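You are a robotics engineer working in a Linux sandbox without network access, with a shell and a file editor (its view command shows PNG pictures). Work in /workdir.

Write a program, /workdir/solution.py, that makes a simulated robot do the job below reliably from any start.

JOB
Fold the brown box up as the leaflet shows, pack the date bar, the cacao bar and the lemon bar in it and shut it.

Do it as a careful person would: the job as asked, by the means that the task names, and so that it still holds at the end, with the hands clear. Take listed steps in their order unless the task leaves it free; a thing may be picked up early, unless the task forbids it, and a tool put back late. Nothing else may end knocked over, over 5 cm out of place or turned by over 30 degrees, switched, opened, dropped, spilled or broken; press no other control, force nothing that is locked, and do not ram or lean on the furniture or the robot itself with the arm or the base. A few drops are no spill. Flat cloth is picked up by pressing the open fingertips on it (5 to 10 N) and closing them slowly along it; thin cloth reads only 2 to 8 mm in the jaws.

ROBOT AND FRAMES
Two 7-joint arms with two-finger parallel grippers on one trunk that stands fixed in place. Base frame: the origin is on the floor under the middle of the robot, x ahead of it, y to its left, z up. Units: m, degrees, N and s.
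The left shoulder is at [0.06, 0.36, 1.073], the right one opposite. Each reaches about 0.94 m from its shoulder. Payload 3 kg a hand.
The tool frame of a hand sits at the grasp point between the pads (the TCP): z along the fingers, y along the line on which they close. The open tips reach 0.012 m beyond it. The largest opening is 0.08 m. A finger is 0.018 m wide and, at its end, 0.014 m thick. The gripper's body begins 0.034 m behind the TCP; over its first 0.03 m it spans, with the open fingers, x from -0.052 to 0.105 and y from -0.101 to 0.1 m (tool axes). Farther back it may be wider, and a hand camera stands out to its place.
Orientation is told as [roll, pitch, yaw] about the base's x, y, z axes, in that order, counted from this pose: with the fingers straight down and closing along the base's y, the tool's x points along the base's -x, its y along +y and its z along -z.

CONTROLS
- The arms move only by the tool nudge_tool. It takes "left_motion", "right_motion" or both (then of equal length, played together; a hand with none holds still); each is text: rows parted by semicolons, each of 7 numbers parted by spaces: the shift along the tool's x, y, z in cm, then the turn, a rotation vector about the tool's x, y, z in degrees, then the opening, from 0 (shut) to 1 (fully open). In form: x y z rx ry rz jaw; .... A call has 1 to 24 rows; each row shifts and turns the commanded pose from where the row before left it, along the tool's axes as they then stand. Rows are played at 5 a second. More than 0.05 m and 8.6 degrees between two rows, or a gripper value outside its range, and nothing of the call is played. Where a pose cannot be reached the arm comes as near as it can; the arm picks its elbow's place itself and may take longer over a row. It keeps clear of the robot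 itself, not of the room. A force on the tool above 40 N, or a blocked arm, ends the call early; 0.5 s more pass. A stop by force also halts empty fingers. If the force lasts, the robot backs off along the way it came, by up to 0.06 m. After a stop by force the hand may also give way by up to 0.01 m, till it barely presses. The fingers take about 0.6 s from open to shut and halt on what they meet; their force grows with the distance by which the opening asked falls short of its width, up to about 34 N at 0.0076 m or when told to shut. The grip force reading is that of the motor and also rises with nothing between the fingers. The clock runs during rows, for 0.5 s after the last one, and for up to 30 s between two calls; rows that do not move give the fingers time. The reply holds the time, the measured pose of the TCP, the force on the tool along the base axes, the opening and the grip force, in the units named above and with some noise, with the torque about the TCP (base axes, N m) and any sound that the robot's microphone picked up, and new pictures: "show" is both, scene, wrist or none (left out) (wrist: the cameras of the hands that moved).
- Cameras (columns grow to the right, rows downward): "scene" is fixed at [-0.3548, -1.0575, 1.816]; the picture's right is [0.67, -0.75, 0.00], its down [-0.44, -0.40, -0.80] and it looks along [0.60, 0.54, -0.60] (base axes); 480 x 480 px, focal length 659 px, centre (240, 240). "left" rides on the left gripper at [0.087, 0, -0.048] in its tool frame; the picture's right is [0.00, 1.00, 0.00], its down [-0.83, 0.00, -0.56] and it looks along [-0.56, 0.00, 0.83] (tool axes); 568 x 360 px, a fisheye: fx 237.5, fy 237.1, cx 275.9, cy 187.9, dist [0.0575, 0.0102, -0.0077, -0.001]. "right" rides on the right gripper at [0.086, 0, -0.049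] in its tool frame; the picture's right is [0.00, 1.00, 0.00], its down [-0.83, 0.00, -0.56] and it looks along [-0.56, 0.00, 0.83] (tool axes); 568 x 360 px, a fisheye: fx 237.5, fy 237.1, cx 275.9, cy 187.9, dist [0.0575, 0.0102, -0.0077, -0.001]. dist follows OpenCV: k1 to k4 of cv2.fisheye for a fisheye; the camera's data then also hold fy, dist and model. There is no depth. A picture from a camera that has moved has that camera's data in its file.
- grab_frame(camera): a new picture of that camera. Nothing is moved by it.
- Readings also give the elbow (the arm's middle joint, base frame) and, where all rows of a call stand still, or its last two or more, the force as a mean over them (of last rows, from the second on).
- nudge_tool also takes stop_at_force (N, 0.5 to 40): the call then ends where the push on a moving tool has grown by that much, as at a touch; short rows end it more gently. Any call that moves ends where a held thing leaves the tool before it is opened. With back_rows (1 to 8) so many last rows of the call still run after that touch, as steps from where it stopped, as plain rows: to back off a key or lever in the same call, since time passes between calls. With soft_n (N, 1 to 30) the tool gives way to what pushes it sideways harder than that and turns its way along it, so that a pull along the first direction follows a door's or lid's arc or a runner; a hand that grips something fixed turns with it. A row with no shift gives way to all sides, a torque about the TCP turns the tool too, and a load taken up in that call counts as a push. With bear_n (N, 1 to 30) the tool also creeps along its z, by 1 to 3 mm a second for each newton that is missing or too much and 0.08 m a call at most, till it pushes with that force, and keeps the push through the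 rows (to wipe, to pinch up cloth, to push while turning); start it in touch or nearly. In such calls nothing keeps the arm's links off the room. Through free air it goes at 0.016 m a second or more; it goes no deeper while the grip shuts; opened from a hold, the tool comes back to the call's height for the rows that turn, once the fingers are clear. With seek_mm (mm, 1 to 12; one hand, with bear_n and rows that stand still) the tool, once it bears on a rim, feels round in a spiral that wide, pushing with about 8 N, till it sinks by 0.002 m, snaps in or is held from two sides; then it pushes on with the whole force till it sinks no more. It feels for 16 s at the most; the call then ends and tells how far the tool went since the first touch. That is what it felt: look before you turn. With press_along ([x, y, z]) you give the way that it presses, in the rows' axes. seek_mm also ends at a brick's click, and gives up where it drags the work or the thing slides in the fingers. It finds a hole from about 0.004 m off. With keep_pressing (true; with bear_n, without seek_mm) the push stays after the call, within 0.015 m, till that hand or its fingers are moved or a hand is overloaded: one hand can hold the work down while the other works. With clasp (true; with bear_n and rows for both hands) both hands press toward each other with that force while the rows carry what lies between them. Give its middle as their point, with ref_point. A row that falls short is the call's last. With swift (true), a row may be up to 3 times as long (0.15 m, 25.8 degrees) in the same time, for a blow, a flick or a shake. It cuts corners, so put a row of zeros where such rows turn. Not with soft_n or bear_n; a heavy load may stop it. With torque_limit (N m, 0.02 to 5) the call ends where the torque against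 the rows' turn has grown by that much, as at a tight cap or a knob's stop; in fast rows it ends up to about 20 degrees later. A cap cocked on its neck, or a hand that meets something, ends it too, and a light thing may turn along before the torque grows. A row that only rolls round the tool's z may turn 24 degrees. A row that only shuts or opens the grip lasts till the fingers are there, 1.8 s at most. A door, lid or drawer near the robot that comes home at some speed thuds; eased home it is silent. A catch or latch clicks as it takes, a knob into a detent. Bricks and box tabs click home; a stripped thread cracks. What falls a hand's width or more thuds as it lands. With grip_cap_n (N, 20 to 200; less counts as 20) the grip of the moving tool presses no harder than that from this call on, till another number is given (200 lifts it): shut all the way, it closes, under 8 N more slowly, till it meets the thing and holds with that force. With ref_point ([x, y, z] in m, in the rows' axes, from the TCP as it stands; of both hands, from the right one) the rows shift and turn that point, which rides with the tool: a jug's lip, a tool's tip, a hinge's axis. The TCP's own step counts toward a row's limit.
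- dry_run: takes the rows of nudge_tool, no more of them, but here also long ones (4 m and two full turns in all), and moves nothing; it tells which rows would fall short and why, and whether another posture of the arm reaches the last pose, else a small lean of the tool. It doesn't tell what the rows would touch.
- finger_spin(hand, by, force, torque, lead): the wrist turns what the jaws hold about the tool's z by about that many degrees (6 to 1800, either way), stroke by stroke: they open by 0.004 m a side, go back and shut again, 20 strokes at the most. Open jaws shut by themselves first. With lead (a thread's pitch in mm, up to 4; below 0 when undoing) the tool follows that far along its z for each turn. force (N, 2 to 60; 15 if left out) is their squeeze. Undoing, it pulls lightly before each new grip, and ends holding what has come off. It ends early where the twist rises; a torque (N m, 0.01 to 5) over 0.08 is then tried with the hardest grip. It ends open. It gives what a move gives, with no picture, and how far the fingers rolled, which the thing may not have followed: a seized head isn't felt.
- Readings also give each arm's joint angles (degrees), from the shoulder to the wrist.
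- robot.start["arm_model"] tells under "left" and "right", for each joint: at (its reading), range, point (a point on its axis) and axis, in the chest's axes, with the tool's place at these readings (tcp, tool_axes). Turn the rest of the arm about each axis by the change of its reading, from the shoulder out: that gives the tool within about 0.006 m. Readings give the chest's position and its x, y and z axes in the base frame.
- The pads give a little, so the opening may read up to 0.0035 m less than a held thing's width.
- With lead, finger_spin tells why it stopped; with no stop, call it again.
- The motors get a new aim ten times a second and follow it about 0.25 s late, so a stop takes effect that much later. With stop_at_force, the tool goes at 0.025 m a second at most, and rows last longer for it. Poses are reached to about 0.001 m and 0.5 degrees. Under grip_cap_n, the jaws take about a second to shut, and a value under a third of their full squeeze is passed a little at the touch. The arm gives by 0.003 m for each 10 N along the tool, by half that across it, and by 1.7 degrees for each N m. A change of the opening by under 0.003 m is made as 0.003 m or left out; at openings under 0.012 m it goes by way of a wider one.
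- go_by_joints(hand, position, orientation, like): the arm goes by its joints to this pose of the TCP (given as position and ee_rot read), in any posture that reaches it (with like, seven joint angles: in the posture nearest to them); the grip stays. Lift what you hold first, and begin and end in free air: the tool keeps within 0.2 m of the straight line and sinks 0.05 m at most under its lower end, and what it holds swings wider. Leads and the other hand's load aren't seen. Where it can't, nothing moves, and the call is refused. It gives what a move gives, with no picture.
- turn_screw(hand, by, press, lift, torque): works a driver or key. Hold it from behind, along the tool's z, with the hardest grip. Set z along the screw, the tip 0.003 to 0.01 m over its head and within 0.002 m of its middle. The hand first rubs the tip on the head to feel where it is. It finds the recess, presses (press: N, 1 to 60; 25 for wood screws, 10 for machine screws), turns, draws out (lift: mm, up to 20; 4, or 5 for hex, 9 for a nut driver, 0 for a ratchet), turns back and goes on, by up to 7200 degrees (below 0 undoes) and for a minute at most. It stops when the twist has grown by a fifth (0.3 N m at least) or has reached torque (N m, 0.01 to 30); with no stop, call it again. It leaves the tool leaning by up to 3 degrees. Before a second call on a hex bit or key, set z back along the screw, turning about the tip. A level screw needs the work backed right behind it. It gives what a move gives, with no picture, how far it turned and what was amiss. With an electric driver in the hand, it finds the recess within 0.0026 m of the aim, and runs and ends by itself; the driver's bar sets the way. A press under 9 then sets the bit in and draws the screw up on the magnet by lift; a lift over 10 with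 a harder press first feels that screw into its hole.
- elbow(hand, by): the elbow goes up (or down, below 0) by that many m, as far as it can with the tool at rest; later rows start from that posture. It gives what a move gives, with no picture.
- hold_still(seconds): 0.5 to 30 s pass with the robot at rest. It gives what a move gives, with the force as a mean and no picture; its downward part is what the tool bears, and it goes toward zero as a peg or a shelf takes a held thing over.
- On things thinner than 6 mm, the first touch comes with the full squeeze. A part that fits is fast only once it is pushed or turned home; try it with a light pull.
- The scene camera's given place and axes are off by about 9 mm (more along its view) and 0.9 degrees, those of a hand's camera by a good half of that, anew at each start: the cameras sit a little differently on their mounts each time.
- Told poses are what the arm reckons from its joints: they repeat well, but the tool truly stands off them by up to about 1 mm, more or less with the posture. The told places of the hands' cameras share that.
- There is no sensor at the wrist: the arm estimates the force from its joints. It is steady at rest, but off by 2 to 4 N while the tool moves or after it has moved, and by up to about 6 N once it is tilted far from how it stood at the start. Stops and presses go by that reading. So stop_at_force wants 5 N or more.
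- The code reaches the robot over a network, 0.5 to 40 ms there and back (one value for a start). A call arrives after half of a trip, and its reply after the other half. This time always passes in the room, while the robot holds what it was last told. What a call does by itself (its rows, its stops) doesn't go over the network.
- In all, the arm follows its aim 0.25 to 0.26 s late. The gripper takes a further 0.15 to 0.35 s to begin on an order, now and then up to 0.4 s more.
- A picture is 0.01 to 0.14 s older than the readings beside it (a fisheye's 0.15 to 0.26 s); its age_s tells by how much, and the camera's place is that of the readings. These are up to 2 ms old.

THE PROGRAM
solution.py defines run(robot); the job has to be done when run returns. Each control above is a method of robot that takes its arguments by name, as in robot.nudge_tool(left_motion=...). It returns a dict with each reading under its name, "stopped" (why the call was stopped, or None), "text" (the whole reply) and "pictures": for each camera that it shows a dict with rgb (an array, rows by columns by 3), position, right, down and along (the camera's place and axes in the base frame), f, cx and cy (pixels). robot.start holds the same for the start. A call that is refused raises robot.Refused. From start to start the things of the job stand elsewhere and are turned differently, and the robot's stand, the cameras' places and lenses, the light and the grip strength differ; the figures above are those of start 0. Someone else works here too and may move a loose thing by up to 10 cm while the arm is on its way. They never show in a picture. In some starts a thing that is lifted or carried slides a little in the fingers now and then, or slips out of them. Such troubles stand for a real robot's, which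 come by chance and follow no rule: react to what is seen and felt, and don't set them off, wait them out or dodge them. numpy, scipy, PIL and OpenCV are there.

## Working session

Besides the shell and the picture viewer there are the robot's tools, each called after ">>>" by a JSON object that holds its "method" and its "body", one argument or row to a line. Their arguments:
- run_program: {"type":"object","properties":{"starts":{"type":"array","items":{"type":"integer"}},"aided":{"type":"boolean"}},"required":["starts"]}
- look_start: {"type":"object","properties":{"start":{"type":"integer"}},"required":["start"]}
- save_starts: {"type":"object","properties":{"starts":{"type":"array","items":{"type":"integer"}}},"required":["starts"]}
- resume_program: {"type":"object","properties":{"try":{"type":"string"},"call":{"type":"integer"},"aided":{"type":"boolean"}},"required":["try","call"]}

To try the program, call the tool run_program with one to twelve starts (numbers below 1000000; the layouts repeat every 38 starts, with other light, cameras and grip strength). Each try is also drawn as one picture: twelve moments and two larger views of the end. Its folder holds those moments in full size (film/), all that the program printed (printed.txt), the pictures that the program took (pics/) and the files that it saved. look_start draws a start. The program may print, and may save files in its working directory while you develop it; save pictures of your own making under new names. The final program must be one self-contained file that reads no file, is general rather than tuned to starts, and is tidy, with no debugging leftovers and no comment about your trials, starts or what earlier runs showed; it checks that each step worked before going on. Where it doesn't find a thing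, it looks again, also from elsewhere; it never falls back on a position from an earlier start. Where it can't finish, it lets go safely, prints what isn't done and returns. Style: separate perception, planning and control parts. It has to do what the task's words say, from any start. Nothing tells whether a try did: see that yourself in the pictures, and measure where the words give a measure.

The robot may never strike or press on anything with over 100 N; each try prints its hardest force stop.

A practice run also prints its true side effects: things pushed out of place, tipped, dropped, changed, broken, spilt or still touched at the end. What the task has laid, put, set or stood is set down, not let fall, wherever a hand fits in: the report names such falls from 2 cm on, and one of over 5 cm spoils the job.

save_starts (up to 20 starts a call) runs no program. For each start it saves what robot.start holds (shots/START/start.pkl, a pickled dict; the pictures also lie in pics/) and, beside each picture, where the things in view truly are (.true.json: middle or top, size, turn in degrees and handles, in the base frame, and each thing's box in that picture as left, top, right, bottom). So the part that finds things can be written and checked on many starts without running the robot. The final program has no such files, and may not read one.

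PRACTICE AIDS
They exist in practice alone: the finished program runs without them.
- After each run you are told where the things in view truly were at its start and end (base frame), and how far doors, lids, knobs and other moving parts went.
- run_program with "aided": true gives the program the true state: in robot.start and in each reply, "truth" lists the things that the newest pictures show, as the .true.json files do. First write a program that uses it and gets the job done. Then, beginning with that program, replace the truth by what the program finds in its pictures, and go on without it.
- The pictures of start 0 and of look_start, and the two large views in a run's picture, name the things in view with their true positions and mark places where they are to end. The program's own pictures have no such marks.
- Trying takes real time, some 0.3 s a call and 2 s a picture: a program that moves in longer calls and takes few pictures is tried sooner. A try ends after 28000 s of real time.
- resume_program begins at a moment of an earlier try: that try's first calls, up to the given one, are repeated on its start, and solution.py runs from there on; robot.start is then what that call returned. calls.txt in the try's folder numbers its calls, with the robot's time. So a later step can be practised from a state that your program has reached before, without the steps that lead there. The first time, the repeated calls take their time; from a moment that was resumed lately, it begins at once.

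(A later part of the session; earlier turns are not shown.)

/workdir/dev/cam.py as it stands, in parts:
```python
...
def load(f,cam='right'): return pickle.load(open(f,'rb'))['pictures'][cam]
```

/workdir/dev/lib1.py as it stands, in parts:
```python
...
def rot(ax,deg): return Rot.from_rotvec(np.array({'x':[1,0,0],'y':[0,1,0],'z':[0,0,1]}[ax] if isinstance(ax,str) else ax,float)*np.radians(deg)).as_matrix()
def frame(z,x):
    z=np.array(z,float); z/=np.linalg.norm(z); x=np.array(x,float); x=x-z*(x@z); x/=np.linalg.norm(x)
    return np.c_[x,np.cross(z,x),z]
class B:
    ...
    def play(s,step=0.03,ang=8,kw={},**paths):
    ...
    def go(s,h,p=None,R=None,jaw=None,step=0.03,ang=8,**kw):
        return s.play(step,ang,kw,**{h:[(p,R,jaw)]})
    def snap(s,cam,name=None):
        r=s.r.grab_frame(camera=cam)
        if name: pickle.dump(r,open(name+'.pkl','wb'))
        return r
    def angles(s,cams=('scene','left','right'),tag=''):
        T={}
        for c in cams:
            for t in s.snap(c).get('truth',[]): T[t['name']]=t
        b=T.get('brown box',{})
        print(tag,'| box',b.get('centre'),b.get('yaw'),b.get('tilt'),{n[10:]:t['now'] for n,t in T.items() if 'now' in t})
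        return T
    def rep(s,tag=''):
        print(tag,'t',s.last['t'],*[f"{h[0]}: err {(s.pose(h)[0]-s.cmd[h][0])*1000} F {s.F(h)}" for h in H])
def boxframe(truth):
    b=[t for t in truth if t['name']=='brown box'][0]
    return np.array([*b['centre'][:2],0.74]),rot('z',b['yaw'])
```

>>> {"method": "run_program", "body": {
  "starts": [1],
  "aided": true
}}

```text
start 1: the program ran to its end; ended at 19 s after 23 calls; force stops 0; side effects: bar box is still touched; picture: runs/010_start1/film.png
truly, at the start (base frame, m): brown box middle [0.642, -0.163, 0.741], turned 176.0 degrees; date bar middle [0.613, 0.154, 0.749], turned 143.0 degrees; brown box inside top [0.642, -0.164, 0.743], turned 176.0 degrees; cacao bar middle [0.695, 0.129, 0.749], turned 174.0 degrees; lemon bar middle [0.808, 0.141, 0.749], turned -93.0 degrees; brown box right side middle [0.539, -0.156, 0.741], turned to 0.0 degrees (shut 90.0, open 0.0); pothos cutting middle [0.669, 0.285, 0.824], turned -20.0 degrees; brown box right front ear middle [0.546, -0.061, 0.741], turned to -0.0 degrees (shut 90.0, open 0.0); brown box right back ear middle [0.533, -0.248, 0.741], turned to 0.0 degrees (shut 90.0, open 0.0); pothos cutting middle [0.723, 0.285, 0.824], turned 20.0 degrees; brown box front wall middle [0.648, -0.07, 0.741], turned to -0.0 degrees (shut 90.0, open 0.0); brown box back wall middle [0.636, -0.256, 0.741], turned to -0.0 degrees (shut 90.0, open 0.0); brown box wall top middle [0.65, -0.045, 0.741], turned to -0.0 degrees (shut 90.0, open 0.0); glass tube middle [0.669, 0.375, 0.813], turned -90.0 degrees; brown box inner wall middle [0.652, -0.02, 0.741], turned to 0.0 degrees (shut 90.0, open 0.0); brown box right lid wing middle [0.537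, -0.34, 0.741], turned to 0.0 degrees (shut 90.0, open 0.0)
truly, at the end (base frame, m): brown box middle [0.646, -0.166, 0.742], turned 177.0 degrees; date bar middle [0.613, 0.154, 0.749], turned 143.0 degrees; brown box inside top [0.646, -0.167, 0.743], turned 177.0 degrees; cacao bar middle [0.695, 0.129, 0.749], turned 174.0 degrees; lemon bar middle [0.808, 0.141, 0.749], turned -93.0 degrees; brown box front wall middle [0.652, -0.073, 0.742], turned to 0.5 degrees (shut 90.0, open 0.0); brown box right back ear middle [0.538, -0.252, 0.742], turned to 0.0 degrees (shut 90.0, open 0.0); brown box right side middle [0.543, -0.16, 0.742], turned to 0.2 degrees (shut 90.0, open 0.0); brown box wall top middle [0.653, -0.048, 0.742], turned to -0.0 degrees (shut 90.0, open 0.0); brown box left front ear middle [0.755, -0.077, 0.742], turned to 0.5 degrees (shut 90.0, open 0.0); brown box inner wall middle [0.655, -0.023, 0.742], turned to -0.0 degrees (shut 90.0, open 0.0); brown box left side middle [0.749, -0.172, 0.742], turned to 0.1 degrees (shut 90.0, open 0.0); brown box back wall middle [0.641, -0.259, 0.742], turned to -0.1 degrees (shut 90.0, open 0.0); brown box right front ear middle [0.549, -0.065, 0.742], turned to 0.0 degrees (shut 90.0, open 0.0); brown box right lid wing middle [0.543, -0.344, 0.742], turned to 0.0 degrees (shut 90.0, open 0.0); brown box lid middle [0.636, -0.347, 0.742], turned to 0.1 degrees (shut 90.0, open 0.0)
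truly, parts that move: brown box right side turns from 90 (shut) to 0 (open) degrees: 0 at the start, 0 to 8.1 on the way, 0.2 at the end; brown box right front ear turns from 90 (shut) to 0 (open) degrees: -0 at the start, -0 to -0 on the way, 0 at the end; brown box right back ear turns from 90 (shut) to 0 (open) degrees: 0 at the start, 0 to 0 on the way, 0 at the end; brown box front wall turns from 90 (shut) to 0 (open) degrees: -0 at the start, -0 to 0.5 on the way, 0.5 at the end; brown box back wall turns from 90 (shut) to 0 (open) degrees: -0 at the start, -0.5 to -0 on the way, -0.1 at the end; brown box wall top turns from 90 (shut) to 0 (open) degrees: -0 at the start, -0 to -0 on the way, -0 at the end; brown box inner wall turns from 90 (shut) to 0 (open) degrees: 0 at the start, 0 to 0 on the way, -0 at the end; brown box right lid wing turns from 90 (shut) to 0 (open) degrees: 0 at the start, 0 to 0 on the way, 0 at the end
pad [ 0.0391  0.     -0.0148]
down t 5.8 l: err [ 2.3877 -1.7611 18.3   ] F [-8.4  8.  29.7] r: err [-1.1016 -0.1348  0.639 ] F [-1.5 -0.4  1. ]
low t 6.7 l: err [ 2.4877 -1.7611 18.3   ] F [-8.   7.7 29.8] r: err [-0.9016 -0.5348 -0.261 ] F [-0.8  0.4  2.3]
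press 3 t 7.8 l: err [ 2.5877 -1.8611 18.3   ] F [-8.   7.5 30.1] r: err [-1.0797 -0.107   0.039 ] F [-1.9  0.2  1. ]
 | box [0.644, -0.165, 0.741] 176.0 0 {'front wall': 0.1, 'right back ear': 0.0, 'right side': 0.0, 'wall top': -0.0, 'left front ear': 0.0, 'inner wall': -0.0, 'left side': 0.1, 'back wall': -0.0, 'right lid wing': 0.0, 'right front ear': 0.0, 'lid': -0.0}
lift t 9.1 l: err [ 2.6877 -1.8611 18.3   ] F [-7.5  7.1 29.7] r: err [-1.0797 -0.307   0.339 ] F [-0.6 -0.7 -0.1]
side 0.0
press 6 t 11.2 l: err [ 2.7877 -2.0611 18.3   ] F [-5.1  5.7 28.5] r: err [-2.1724 -0.0977  0.039 ] F [-3.4 -0.4  1.3]
 | box [0.645, -0.165, 0.741] 176.0 0 {'front wall': 0.1, 'right back ear': 0.0, 'right side': 0.0, 'wall top': -0.0, 'left front ear': 0.0, 'inner wall': -0.0, 'left side': 0.1, 'back wall': -0.0, 'right lid wing': 0.0, 'right front ear': 0.0, 'lid': -0.0}
lift t 12.3 l: err [ 3.0877 -2.0611 18.3   ] F [-5.2  5.5 28.7] r: err [-2.0724 -0.1977 -1.161 ] F [-3.7 -1.  -0.1]
side 4.4
press 9 t 14.4 l: err [ 3.8877 -2.3611 18.3   ] F [-2.8  4.8 27.9] r: err [-3.4651 -0.4885 -0.561 ] F [-6.1 -1.3  2.4]
 | box [0.646, -0.166, 0.741] 177.0 0 {'front wall': 0.1, 'right back ear': 0.0, 'right side': 0.9, 'wall top': -0.0, 'left front ear': 0.1, 'inner wall': -0.0, 'left side': 0.1, 'back wall': 0.0, 'right lid wing': 0.0, 'right front ear': 0.0, 'lid': -0.0}
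lift t 15.6 l: err [ 3.9877 -2.3611 18.4   ] F [-2.6  4.7 27.7] r: err [-2.8651 -0.4885 -1.061 ] F [-2.8  0.7 -2.8]
side 7.1
a 15 t 16.5 l: err [ 4.0877 -2.3611 18.4   ] F [-2.8  4.7 27.8] r: err [-2.5852  0.078  -1.5958] F [-3.6 -0.2 -1.9]
side 8.1
a 22 t 17.7 l: err [ 4.0877 -2.4611 18.3   ] F [-2.4  4.5 27.6] r: err [-0.822   0.4735  0.1844] F [-0.8  0.6  0.4]
side 0.2
a 30 t 18.8 l: err [ 4.0877 -2.4611 18.3   ] F [-2.4  4.2 27.7] r: err [-0.8927 -0.2796  0.238 ] F [-0.6 -0.7  1. ]
side 0.2
```

```bash
cd /workdir; cut -c1-150 runs/010*/printed.txt | head -60
```

```text
pad [ 0.0391  0.     -0.0148]
down t 5.8 l: err [ 2.3877 -1.7611 18.3   ] F [-8.4  8.  29.7] r: err [-1.1016 -0.1348  0.639 ] F [-1.5 -0.4  1. ]
low t 6.7 l: err [ 2.4877 -1.7611 18.3   ] F [-8.   7.7 29.8] r: err [-0.9016 -0.5348 -0.261 ] F [-0.8  0.4  2.3]
press 3 t 7.8 l: err [ 2.5877 -1.8611 18.3   ] F [-8.   7.5 30.1] r: err [-1.0797 -0.107   0.039 ] F [-1.9  0.2  1. ]
 | box [0.644, -0.165, 0.741] 176.0 0 {'front wall': 0.1, 'right back ear': 0.0, 'right side': 0.0, 'wall top': -0.0, 'left front ear': 0.0, 'inner wa
lift t 9.1 l: err [ 2.6877 -1.8611 18.3   ] F [-7.5  7.1 29.7] r: err [-1.0797 -0.307   0.339 ] F [-0.6 -0.7 -0.1]
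side 0.0
press 6 t 11.2 l: err [ 2.7877 -2.0611 18.3   ] F [-5.1  5.7 28.5] r: err [-2.1724 -0.0977  0.039 ] F [-3.4 -0.4  1.3]
 | box [0.645, -0.165, 0.741] 176.0 0 {'front wall': 0.1, 'right back ear': 0.0, 'right side': 0.0, 'wall top': -0.0, 'left front ear': 0.0, 'inner wa
lift t 12.3 l: err [ 3.0877 -2.0611 18.3   ] F [-5.2  5.5 28.7] r: err [-2.0724 -0.1977 -1.161 ] F [-3.7 -1.  -0.1]
side 4.4
press 9 t 14.4 l: err [ 3.8877 -2.3611 18.3   ] F [-2.8  4.8 27.9] r: err [-3.4651 -0.4885 -0.561 ] F [-6.1 -1.3  2.4]
 | box [0.646, -0.166, 0.741] 177.0 0 {'front wall': 0.1, 'right back ear': 0.0, 'right side': 0.9, 'wall top': -0.0, 'left front ear': 0.1, 'inner wa
lift t 15.6 l: err [ 3.9877 -2.3611 18.4   ] F [-2.6  4.7 27.7] r: err [-2.8651 -0.4885 -1.061 ] F [-2.8  0.7 -2.8]
side 7.1
a 15 t 16.5 l: err [ 4.0877 -2.3611 18.4   ] F [-2.8  4.7 27.8] r: err [-2.5852  0.078  -1.5958] F [-3.6 -0.2 -1.9]
side 8.1
a 22 t 17.7 l: err [ 4.0877 -2.4611 18.3   ] F [-2.4  4.5 27.6] r: err [-0.822   0.4735  0.1844] F [-0.8  0.6  0.4]
side 0.2
a 30 t 18.8 l: err [ 4.0877 -2.4611 18.3   ] F [-2.4  4.2 27.7] r: err [-0.8927 -0.2796  0.238 ] F [-0.6 -0.7  1. ]
side 0.2
```

```bash
cd /workdir; cat dev/lib1.py > solution.py; cat >> solution.py <<'E'
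import time
def run(robot):
    b=B(robot); o,Rb=boxframe(robot.start['truth'])
    W=lambda x,y,z:o+Rb@np.array([x,y,z])/1000
    RL=Rb@frame([0,0,-1],[0,-1,0])
    RR=Rb@rot('y',42)@frame([0,0,-1],[1,0,0])
    tip=np.array([-0.009,0,0.012])
    P=lambda x,z:(W(x,55,z)-RR@tip,RR,0)
    b.play(0.04,8,left=[(W(-10,-65,150),RL,0),(W(-10,-65,25),RL,0)],right=[P(175,150),P(175,15)])
    b.go('left',W(-10,-65,8),step=0.004); b.rep('down')
    b.go('left',W(20,-65,8),step=0.004); b.rep('dragged')
    T=b.angles(('right',)); o0=o; 
    hold=W(20,-65,2)
    b.go('left',hold,step=0.004)
    o,Rb=boxframe(list(b.angles(('right',)).values()))
    def side():
        for t in b.snap('right').get('truth',[]):
            if t['name']=='brown box right side': return t['now']
        return b.angles(('scene','left')).get('brown box right side',{}).get('now')
    def C(a):
        t=np.radians(a); e=np.array([np.cos(t),np.sin(t)]); n=np.array([np.sin(t),-np.cos(t)]); h=np.array([81.5,1.5])
        if a<48: q=h+43.5*e+1.5*n+12*np.array([-np.sin(np.radians(42)),-np.cos(np.radians(42))])
        else: q=h+31.5*e+1.5*n
        return P(*q)
    b.go('right',*P(140,-9)); b.go('right',*C(-2)); b.rep('low')
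    def sweep(a0,a1): return [C(a) for a in np.linspace(a0,a1,int(abs(a1-a0)/7)+2)]
    a0=-2
    for amax in (5,10,20,30):
        b.play(0.008,8,right=sweep(a0,amax)+[C(amax)]*3); b.rep('amax %g'%amax); print('held',side()); a0=amax
    for amax in (30,60,90,120,145):
        b.play(0.008,8,right=sweep(a0,amax)+[C(amax)]*3); b.rep('amax %g'%amax); s=side(); print('held',s)
        a0=max(0,amax-75)
        b.play(0.015,8,right=sweep(amax,a0)[::2]+[C(a0)]); b.rep('back'); print('free',side())
    robot.hold_still(seconds=4); print('later',side())
    b.angles()
E
```

```text
(no output)
```

>>> {"method": "run_program", "body": {
  "starts": [1],
  "aided": true
}}

```text
start 1: the program ran to its end; ended at 50 s after 41 calls; force stops 0; side effects: bar box is still touched; bar box front is still touched; picture: runs/011_start1/film.png
truly, at the start (base frame, m): brown box middle [0.642, -0.163, 0.741], turned 176.0 degrees; date bar middle [0.613, 0.154, 0.749], turned 143.0 degrees; brown box inside top [0.642, -0.164, 0.743], turned 176.0 degrees; cacao bar middle [0.695, 0.129, 0.749], turned 174.0 degrees; lemon bar middle [0.808, 0.141, 0.749], turned -93.0 degrees; brown box right side middle [0.539, -0.156, 0.741], turned to 0.0 degrees (shut 90.0, open 0.0); pothos cutting middle [0.669, 0.285, 0.824], turned -20.0 degrees; brown box right front ear middle [0.546, -0.061, 0.741], turned to -0.0 degrees (shut 90.0, open 0.0); brown box right back ear middle [0.533, -0.248, 0.741], turned to 0.0 degrees (shut 90.0, open 0.0); pothos cutting middle [0.723, 0.285, 0.824], turned 20.0 degrees; brown box front wall middle [0.648, -0.07, 0.741], turned to -0.0 degrees (shut 90.0, open 0.0); brown box back wall middle [0.636, -0.256, 0.741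], turned to -0.0 degrees (shut 90.0, open 0.0); brown box wall top middle [0.65, -0.045, 0.741], turned to -0.0 degrees (shut 90.0, open 0.0); glass tube middle [0.669, 0.375, 0.813], turned -90.0 degrees; brown box inner wall middle [0.652, -0.02, 0.741], turned to 0.0 degrees (shut 90.0, open 0.0); brown box right lid wing middle [0.537, -0.34, 0.741], turned to 0.0 degrees (shut 90.0, open 0.0)
truly, at the end (base frame, m): brown box middle [0.624, -0.163, 0.742], turned 179.0 degrees; date bar middle [0.613, 0.154, 0.749], turned 143.0 degrees; brown box inside top [0.624, -0.165, 0.743], turned 179.0 degrees; cacao bar middle [0.695, 0.129, 0.749], turned 174.0 degrees; lemon bar middle [0.808, 0.141, 0.749], turned -93.0 degrees; brown box front wall middle [0.625, -0.07, 0.741], turned to 0.2 degrees (shut 90.0, open 0.0); brown box right back ear middle [0.533, -0.254, 0.762], turned to -1.4 degrees (shut 90.0, open 0.0); brown box wall top middle [0.626, -0.045, 0.742], turned to 0.0 degrees (shut 90.0, open 0.0); brown box right side middle [0.535, -0.162, 0.762], turned to 70.6 degrees (shut 90.0, open 0.0); brown box inner wall middle [0.626, -0.021, 0.742], turned to 0.0 degrees (shut 90.0, open 0.0); brown box right front ear middle [0.536, -0.066, 0.761], turned to -1.3 degrees (shut 90.0, open 0.0); brown box left front ear middle [0.728, -0.07, 0.742], turned to 1.3 degrees (shut 90.0, open 0.0); brown box left side middle [0.727, -0.165, 0.742], turned to 0.0 degrees (shut 90.0, open 0.0); brown box back wall middle [0.622, -0.257, 0.742], turned to -0.2 degrees (shut 90.0, open 0.0); brown box right lid wing middle [0.527, -0.346, 0.742], turned to -0.0 degrees (shut 90.0, open 0.0); brown box lid middle [0.62, -0.345, 0.742], turned to 0.1 degrees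 (shut 90.0, open 0.0)
truly, parts that move: brown box right side turns from 90 (shut) to 0 (open) degrees: 0 at the start, 0 to 135.1 on the way, 70.6 at the end; brown box right front ear turns from 90 (shut) to 0 (open) degrees: -0 at the start, -1.5 to 1.5 on the way, -1.3 at the end; brown box right back ear turns from 90 (shut) to 0 (open) degrees: 0 at the start, -1.5 to 0 on the way, -1.4 at the end; brown box front wall turns from 90 (shut) to 0 (open) degrees: -0 at the start, -0 to 3.2 on the way, 0.2 at the end; brown box back wall turns from 90 (shut) to 0 (open) degrees: -0 at the start, -0.6 to -0 on the way, -0.2 at the end; brown box wall top turns from 90 (shut) to 0 (open) degrees: -0 at the start, -0 to -0 on the way, 0 at the end; brown box inner wall turns from 90 (shut) to 0 (open) degrees: 0 at the start, 0 to 0 on the way, 0 at the end; brown box right lid wing turns from 90 (shut) to 0 (open) degrees: 0 at the start, 0 to 0 on the way, -0 at the end
right lid wing': -0.0, 'back wall': -0.1, 'left back ear': -0.0}
 | box [0.621, -0.162, 0.742] 178.0 0 {'front wall': 0.1, 'wall top': 0.0, 'inner wall': 0.0, 'right back ear': -0.0, 'right side': 0.0, 'left front ear': 0.1, 'right front ear': 0.1, 'left side': 0.0, 'right lid wing': -0.0, 'back wall': -0.1, 'left back ear': -0.0}
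low t 12.2 l: err [ 3.1171 -0.4368 13.3   ] F [-0.8  4.2 21.6] r: err [-0.1781 -0.2396  0.7394] F [0.8 0.7 0.3]
amax 5 t 13.9 l: err [ 3.2171 -0.4368 13.3   ] F [-0.4  4.3 21.5] r: err [-0.7341  0.0588 -0.2748] F [-1.1 -2.3 -1.4]
held 2.7
amax 10 t 15.5 l: err [ 3.2171 -0.5368 13.4   ] F [-0.1  4.1 21.3] r: err [-0.5995  0.0716  0.3457] F [-2.8  0.8 -1.6]
held 7.4
amax 20 t 17.2 l: err [ 3.4171 -0.8368 13.5   ] F [ 0.5  3.6 21. ] r: err [-1.0084 -0.7687 -0.2462] F [-6.1 -0.3 -3. ]
held 13.0
amax 30 t 19.0 l: err [ 3.9171 -0.9368 13.8   ] F [ 2.   2.9 20.5] r: err [-1.2741 -0.9652  0.2712] F [-6.5 -2.2 -1.7]
held 20.3
amax 30 t 20.5 l: err [ 4.0171 -0.9368 13.7   ] F [ 2.2  2.8 20.4] r: err [-0.9741 -1.0652  0.2712] F [-5.8 -2.2 -1.7]
held 20.8
back t 21.9 l: err [ 4.0171 -1.1368 13.4   ] F [ 2.6  2.3 20.2] r: err [ 0.2007 -0.0424  1.1222] F [-1.2 -0.1  0.8]
free 7.6
amax 60 t 25.1 l: err [ 4.2171 -1.3368 13.5   ] F [ 3.6  1.3 19.3] r: err [-2.9095  0.0005  0.3746] F [-6.9 -2.3 -1.4]
held 51.0
back t 26.8 l: err [ 4.2171 -1.3368 13.4   ] F [ 3.4  1.1 19.3] r: err [-0.5993 -0.9424  0.5222] F [-0.8  1.2  1.5]
free 23.8
amax 90 t 30.8 l: err [ 4.2171 -1.6368 13.3   ] F [ 4.   0.6 19.1] r: err [-2.3491  0.2432  1.8044] F [-5.2  0.5  2.2]
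held 80.8
back t 32.7 l: err [ 4.2171 -1.6368 13.3   ] F [ 3.7  1.  19.1] r: err [-0.4927 -0.4042  0.4124] F [0.3 1.2 1.7]
free 40.3
amax 120 t 37.2 l: err [ 4.2171 -1.6368 13.4   ] F [ 3.9  0.7 19.2] r: err [-1.2903 -0.1001  2.1746] F [-3.4  1.4  4.5]
held 111.3
back t 39.2 l: err [ 4.1171 -1.7368 13.3   ] F [ 3.5  0.8 19.3] r: err [-0.3724 -0.0347  0.5237] F [0.5 0.  0.8]
free 57.2
amax 145 t 43.6 l: err [ 4.1171 -1.7368 13.3   ] F [ 3.9  0.6 19.2] r: err [-1.0759 -0.334   3.3081] F [-1.8 -0.5  5.6]
held 135.1
back t 45.5 l: err [ 4.1171 -1.7368 13.3   ] F [ 2.9  1.4 20.2] r: err [-0.9724 -0.8297  0.0172] F [ 0.1 -0.7  0.4]
free 70.7
later 70.6
 | box [0.624, -0.163, 0.742] 179.0 0 {'front wall': 0.2, 'right back ear': -1.4, 'wall top': 0.0, 'right side': 70.6, 'inner wall': 0.0, 'right front ear': -1.3, 'left front ear': 1.3, 'left side': 0.0, 'back wall': -0.2, 'right lid wing': -0.0, 'lid': 0.1}
```

```bash
cd /workdir; cut -c1-150 runs/011*/printed.txt | head -60
```

```text
down t 7.5 l: err [ 0.7902 -0.5441  7.5   ] F [-3.8  2.2 12.3] r: err [-0.1077  0.132   0.5044] F [-1.6  0.5  1.7]
dragged t 9.6 l: err [ 3.1171 -0.3368  7.4   ] F [ 4.6  0.1 10.3] r: err [0.0923 0.132  0.4044] F [-1.5  0.5  1.7]
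 | box [0.621, -0.162, 0.742] 178.0 0 {'front wall': 0.1, 'wall top': 0.0, 'inner wall': 0.0, 'right back ear': -0.0, 'right side': 0.0, 'left front e
 | box [0.621, -0.162, 0.742] 178.0 0 {'front wall': 0.1, 'wall top': 0.0, 'inner wall': 0.0, 'right back ear': -0.0, 'right side': 0.0, 'left front e
low t 12.2 l: err [ 3.1171 -0.4368 13.3   ] F [-0.8  4.2 21.6] r: err [-0.1781 -0.2396  0.7394] F [0.8 0.7 0.3]
amax 5 t 13.9 l: err [ 3.2171 -0.4368 13.3   ] F [-0.4  4.3 21.5] r: err [-0.7341  0.0588 -0.2748] F [-1.1 -2.3 -1.4]
held 2.7
amax 10 t 15.5 l: err [ 3.2171 -0.5368 13.4   ] F [-0.1  4.1 21.3] r: err [-0.5995  0.0716  0.3457] F [-2.8  0.8 -1.6]
held 7.4
amax 20 t 17.2 l: err [ 3.4171 -0.8368 13.5   ] F [ 0.5  3.6 21. ] r: err [-1.0084 -0.7687 -0.2462] F [-6.1 -0.3 -3. ]
held 13.0
amax 30 t 19.0 l: err [ 3.9171 -0.9368 13.8   ] F [ 2.   2.9 20.5] r: err [-1.2741 -0.9652  0.2712] F [-6.5 -2.2 -1.7]
held 20.3
amax 30 t 20.5 l: err [ 4.0171 -0.9368 13.7   ] F [ 2.2  2.8 20.4] r: err [-0.9741 -1.0652  0.2712] F [-5.8 -2.2 -1.7]
held 20.8
back t 21.9 l: err [ 4.0171 -1.1368 13.4   ] F [ 2.6  2.3 20.2] r: err [ 0.2007 -0.0424  1.1222] F [-1.2 -0.1  0.8]
free 7.6
amax 60 t 25.1 l: err [ 4.2171 -1.3368 13.5   ] F [ 3.6  1.3 19.3] r: err [-2.9095  0.0005  0.3746] F [-6.9 -2.3 -1.4]
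held 51.0
back t 26.8 l: err [ 4.2171 -1.3368 13.4   ] F [ 3.4  1.1 19.3] r: err [-0.5993 -0.9424  0.5222] F [-0.8  1.2  1.5]
free 23.8
amax 90 t 30.8 l: err [ 4.2171 -1.6368 13.3   ] F [ 4.   0.6 19.1] r: err [-2.3491  0.2432  1.8044] F [-5.2  0.5  2.2]
held 80.8
back t 32.7 l: err [ 4.2171 -1.6368 13.3   ] F [ 3.7  1.  19.1] r: err [-0.4927 -0.4042  0.4124] F [0.3 1.2 1.7]
free 40.3
amax 120 t 37.2 l: err [ 4.2171 -1.6368 13.4   ] F [ 3.9  0.7 19.2] r: err [-1.2903 -0.1001  2.1746] F [-3.4  1.4  4.5]
held 111.3
back t 39.2 l: err [ 4.1171 -1.7368 13.3   ] F [ 3.5  0.8 19.3] r: err [-0.3724 -0.0347  0.5237] F [0.5 0.  0.8]
free 57.2
amax 145 t 43.6 l: err [ 4.1171 -1.7368 13.3   ] F [ 3.9  0.6 19.2] r: err [-1.0759 -0.334   3.3081] F [-1.8 -0.5  5.6]
held 135.1
back t 45.5 l: err [ 4.1171 -1.7368 13.3   ] F [ 2.9  1.4 20.2] r: err [-0.9724 -0.8297  0.0172] F [ 0.1 -0.7  0.4]
free 70.7
later 70.6
 | box [0.624, -0.163, 0.742] 179.0 0 {'front wall': 0.2, 'right back ear': -1.4, 'wall top': 0.0, 'right side': 70.6, 'inner wall': 0.0, 'right front
```

```bash
cd /workdir; for g in osmesa egl; do MUJOCO_GL=$g python3 -c "
import mujoco
m=mujoco.MjModel.from_xml_string('<mujoco/>'); r=mujoco.Renderer(m); print('ok $g')" 2>&1 | tail -1; done
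python3 - <<'E'
import sys; sys.path.insert(0,'dev')
from cam import *
import glob
fs=glob.glob('runs/004_start26/leaf*.pkl')+glob.glob('runs/004_start26/top*.pkl')
im=np.mean([load(f)['rgb'][...,::-1].astype(float) for f in fs[:]],0)
a=im[240:330,130:220]; b=im[240:330,345:435]
o=np.hstack([a,b]); o=np.clip((o/90)**0.8*255,0,255).astype(np.uint8)
cv2.imwrite('dev/v/a.png',cv2.resize(o,None,fx=8,fy=8,interpolation=cv2.INTER_CUBIC))
c=load('runs/004_start26/top0.pkl')
E
```

```text
AttributeError: 'NoneType' object has no attribute 'glGetError'
AttributeError: 'NoneType' object has no attribute 'eglQueryString'
```

View /workdir/dev/v/a.png

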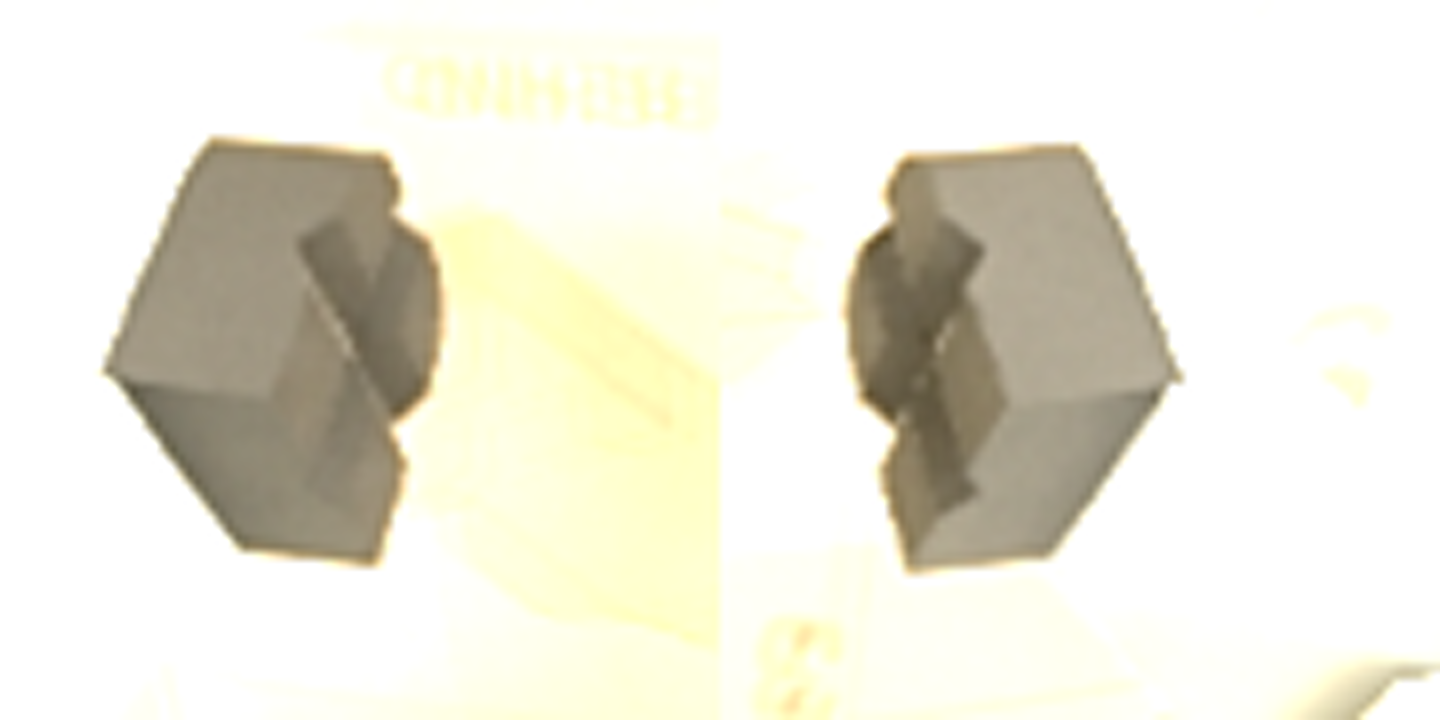

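```bash
cd /workdir; cat > dev/kin.py <<'E'
import numpy as np
from scipy.spatial.transform import Rotation as Rot
LO=np.radians([-164,-99,-164,6,-164,-33,-209.]); HI=np.radians([164,99,164,174,164,179,119.])
def zero(h):
    s=1 if h=='right' else -1
    S=np.array([0.06,-0.36*s,1.073])
    P=S+np.array([[0,0,0],[0,0,0],[0,0,.316],[.0825,0,.316],[0,0,.7],[0,0,.7],[-.088,0,.7]])
    A=np.array([[0,0,s],[0,1,0],[0,0,s],[0,1,0],[0,0,s],[0,1,0],[0,0,s]],float)
    return P,A,S+[-.088,0,.907],np.eye(3)
Z={h:zero(h) for h in('left','right')}
def rodr(a,t):
    K=np.array([[0,-a[2],a[1]],[a[2],0,-a[0]],[-a[1],a[0],0]]); return np.eye(3)+np.sin(t)*K+(1-np.cos(t))*K@K
def fk(h,q):
    P,A,tcp,R0=Z[h]; R=np.eye(3); t=np.zeros(3); ps=[];ax=[];Ts=[]
    for i in range(7):
        ps.append(R@P[i]+t); ax.append(R@A[i]); Q=rodr(A[i],q[i]); t=R@(P[i]-Q@P[i])+t; R=R@Q; Ts.append((R,t))
    p=R@tcp+t; ps=np.array(ps); ax=np.array(ax)
    J=np.vstack([np.cross(ax,p-ps).T,ax.T])
    return p,R@R0,J,Ts
def ik(h,q,p,R,it=30,bias=0.02):
    q=q.copy(); w=np.array([1,1,1,.3,.3,.3])
    for k in range(it):
        pc,Rc,J,_=fk(h,q); e=np.r_[p-pc,Rot.from_matrix(R@Rc.T).as_rotvec()]
        if k and np.abs(e).max()<1e-6: break
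        Jw=J*w[:,None]; lam=1e-5+0.02*np.linalg.norm(e*w)**1.
        lam=min(lam,2e-3)
        free=np.ones(7)
        for _ in range(3):
            Jf=Jw*free; Ji=Jf.T@np.linalg.inv(Jf@Jf.T+lam*np.eye(6)); dq=Ji@(e*w)
            if k==0:
                g=np.zeros(7); g[2]=-q[2]*bias; g[4]=-q[4]*bias*.3
                dq+=(np.eye(7)-Ji@Jf)@g*free
            bad=((q+dq<LO)|(q+dq>HI))&(free>0)
            if not bad.any(): break
            free[bad]=0
        m=np.abs(dq).max()
        if m>0.2: dq*=0.2/m
        q=np.clip(q+dq,LO,HI)
    pc,Rc,J,_=fk(h,q)
    return q,np.linalg.norm(p-pc),np.degrees(Rot.from_matrix(R@Rc.T).magnitude())
if __name__=='__main__':
    import pickle
    np.set_printoptions(precision=4,suppress=True,linewidth=160)
    d=pickle.load(open('/workdir/shots/0/start.pkl','rb'))
    for h in Z:
        m=d['arm_model'][h]; p,R,J,_=fk(h,np.radians(m['at'])); print(p-[0,0,1.073]-m['tcp'],'\n',R.T-m['tool_axes'],'\n',np.abs(J[3:].T-m['axis']).max())
    from lib1 import *
    d=pickle.load(open('/workdir/shots/1/start.pkl','rb'))
    Rb=rot('z',176); o=np.array([.642,-.163,.74])
    q=np.radians(d['left_joint angles']); q,e,er=ik('left',q,o+Rb@[-.03,-.06,.015],Rb@frame([0,0,-1],[0,-1,0]),200)
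    print(np.degrees(q),e,er); J=fk('left',q)[2]
    C=J@np.diag(1/np.array([600,600,600,600,250,150,50.]))@J.T
    print(C[:3,:3]@[-8,7.7,29.8]*1000,'measured 2.5 -1.8 18.3'); print(C[:3,:3]*1000,np.degrees(np.diag(C)[3:]))
    q=np.radians(d['right_joint angles']);J=fk('right',q)[2];C=J@np.diag(1/np.array([600,600,600,600,250,150,50.]))@J.T;print(C[:3,:3]*1000,np.degrees(np.diag(C)[3:]))
E
cd dev; python3 kin.py
```

```text
[-0.     -0.0001 -0.    ] 
 [[ 0.      0.0002  0.0001]
 [ 0.0002 -0.      0.    ]
 [-0.0001  0.      0.    ]] 
 0.00019169280070302497
[-0.0001 -0.     -0.    ] 
 [[ 0.     -0.      0.0001]
 [-0.     -0.     -0.    ]
 [-0.0001 -0.      0.    ]] 
 0.00014849925813031656
[ 26.1087  69.3498  18.9861  57.3992 -21.4752  56.26   -48.6471] 5.971854095623511e-07 4.5855112127312955e-05
[14.5575 -7.1973 31.4894] measured 2.5 -1.8 18.3
[[ 1.0487  0.4854  0.6446]
 [ 0.4854  1.2424 -0.4322]
 [ 0.6446 -0.4322  1.3414]] [0.3833 0.4229 1.3328]
[[ 0.6418 -0.1187  0.4573]
 [-0.1187  0.8523  0.1955]
 [ 0.4573  0.1955  0.7796]] [0.1882 0.5034 1.4474]
```

```bash
cd /workdir/dev; cat > /tmp/fit.py <<'E'
import sys; sys.path.insert(0,'/workdir/dev')
from kin import *; from lib1 import *
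from scipy.optimize import least_squares
d=pickle.load(open('/workdir/shots/1/start.pkl','rb'))
Rb=rot('z',176); o=np.array([.642,-.163,.74])
def J(h,p,R):
    q=np.radians(d[h+'_joint angles']); p0,Ra,_,_=fk(h,q); rv=Rot.from_matrix(Ra.T@R).as_rotvec()
    for t in np.linspace(0,1,30): q,e,er=ik(h,q,p0+(o+Rb@np.array(p)/1000-p0)*t,Ra@Rot.from_rotvec(rv*t).as_matrix())
    print(np.degrees(q)); return fk(h,q)[2]
J1=J('left',[-30,-60,15],Rb@frame([0,0,-1],[0,-1,0])); J2=J('left',[20,-65,15],Rb@frame([0,0,-1],[0,-1,0])); J3=J('right',[85,50,12],Rb@frame([0,0,-1],[0,1,0]))
D=[(J1,(2.39,-1.76,18.3),(-8.4,8,29.7)),(J1,(1.29,-1.06,9.4),(-5.2,3.5,16.5)),(J1,(4.08,-2.4,18.3),(-2.5,4.5,27.7)),(J2,(3.1,-.3,7.4),(4.6,.1,10.3)),(J2,(4.2,-1.6,13.3),(4,.6,19.1)),(J3,(-3.46,-.5,-.5),(-6.1,-1.3,1.)),(J3,(-2.1,-.1,0),(-3.4,-.4,1.))]
K0=np.array([600,600,600,600,250,150,50.])*2
def res(x):
    return np.r_[np.concatenate([((J[:3]/(K0*np.exp(x)))@J[:3].T@np.array(F)*1000-e) for J,e,F in D]),0.3*x]
r=least_squares(res,np.zeros(7)); print(K0*np.exp(r.x),r.fun[:21].reshape(-1,3))
E
python3 /tmp/fit.py
```

```text
[ 27.6342  68.8524  16.2347  57.558  -18.3779  55.7933 -49.7895]
[ 26.3043  58.7456  16.5045  77.4274 -19.5264  46.6025 -45.2624]
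[  7.121   31.7101   8.1405 130.8799 -13.8152  18.1611 -58.7894]
[ 2369.7922   886.664   1049.6427 33762.8071   642.4887  2511.6612   100.    ] [[ 3.3416 -2.1992 -1.5493]
 [ 1.5326 -1.6608 -0.033 ]
 [ 2.189  -1.4057 -0.9614]
 [ 0.3755 -0.4905 -0.4141]
 [ 0.8927 -0.7801 -1.2933]
 [ 2.7424  0.5559 -0.4101]
 [ 1.7523  0.2971 -0.3572]]
```

```bash
cd /workdir/dev; cat >> /tmp/fit.py <<'E'
for K0 in (np.array([40,30,50,25,35,25,10,750,15.]),np.array([600,600,600,600,250,150,50.,500,15]),np.array([300,300,300,300,100,50,20.,500,15])):
  def C(J,x):
    k=K0*np.exp(x); K=np.diag(k[:7])+J.T@np.diag([k[7]]*3+[k[8]]*3)@J; return J@np.linalg.inv(K)@J.T
  def res(x): return np.r_[np.concatenate([(C(J,x)[:3,:3]@np.array(F)*1000-e) for J,e,F in D]),0.3*x]
  r=least_squares(res,np.zeros(9)); print(K0*np.exp(r.x),r.cost,r.fun[:21].reshape(-1,3).T); print(C(J1,r.x)[:3,:3]*1000,C(J3,r.x)[:3,:3]*1000)
E
python3 /tmp/fit.py | tail -32
```

```text
[  7.121   31.7101   8.1405 130.8799 -13.8152  18.1611 -58.7894]
[ 2369.7922   886.664   1049.6427 33762.8071   642.4887  2511.6612   100.    ] [[ 3.3416 -2.1992 -1.5493]
 [ 1.5326 -1.6608 -0.033 ]
 [ 2.189  -1.4057 -0.9614]
 [ 0.3755 -0.4905 -0.4141]
 [ 0.8927 -0.7801 -1.2933]
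 [ 2.7424  0.5559 -0.4101]
 [ 1.7523  0.2971 -0.3572]]
[ 639.2237   46.4052  266.9366   97.6078   29.84    358.1157   11.8304 1154.9462   62.82  ] 2.10397285350861 [[ 0.0133 -0.3439 -0.0593  0.6025  0.4931  0.3479  0.4222]
 [ 0.2615 -0.2929  0.5633 -0.2176  0.2193 -0.0494 -0.01  ]
 [-0.2517  0.6615 -0.2645  0.1859  0.0922  0.1444  0.0676]]
[[ 0.428   0.1702  0.1561]
 [ 0.1702  0.4549 -0.1248]
 [ 0.1561 -0.1248  0.6855]] [[ 0.5391 -0.0237  0.1457]
 [-0.0237  0.5592  0.0332]
 [ 0.1457  0.0332  0.5761]]
[1411.7563   76.2155  656.8307   88.8885  225.8874  307.5525   56.6888 1043.8428  127.9216] 1.5094929852179821 [[ 0.0626 -0.2435 -0.1158  0.4277  0.3591  0.3559  0.4366]
 [-0.0108 -0.3103  0.3745 -0.4061  0.0678 -0.0965 -0.0944]
 [-0.1769  0.6954 -0.2053  0.0897 -0.1036  0.1492  0.0422]]
[[ 0.3807  0.1196  0.158 ]
 [ 0.1196  0.3417 -0.1178]
 [ 0.158  -0.1178  0.6866]] [[0.5283 0.0159 0.1392]
 [0.0159 0.3992 0.0192]
 [0.1392 0.0192 0.5231]]
[1228.7736   74.4708  487.3151   92.1771   88.7232  269.4905   23.1362 1065.9687  113.7246] 1.5135796723501056 [[ 0.0343 -0.2828 -0.1156  0.4887  0.4102  0.3665  0.439 ]
 [ 0.062  -0.3106  0.433  -0.3461  0.1005 -0.0655 -0.0564]
 [-0.1835  0.6942 -0.2137  0.1055 -0.0704  0.1234  0.0322]]
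[[ 0.3951  0.1365  0.1566]
 [ 0.1365  0.3753 -0.1197]
 [ 0.1566 -0.1197  0.6865]] [[ 0.5306 -0.0002  0.143 ]
 [-0.0002  0.4551  0.0251]
 [ 0.143   0.0251  0.5286]]
```

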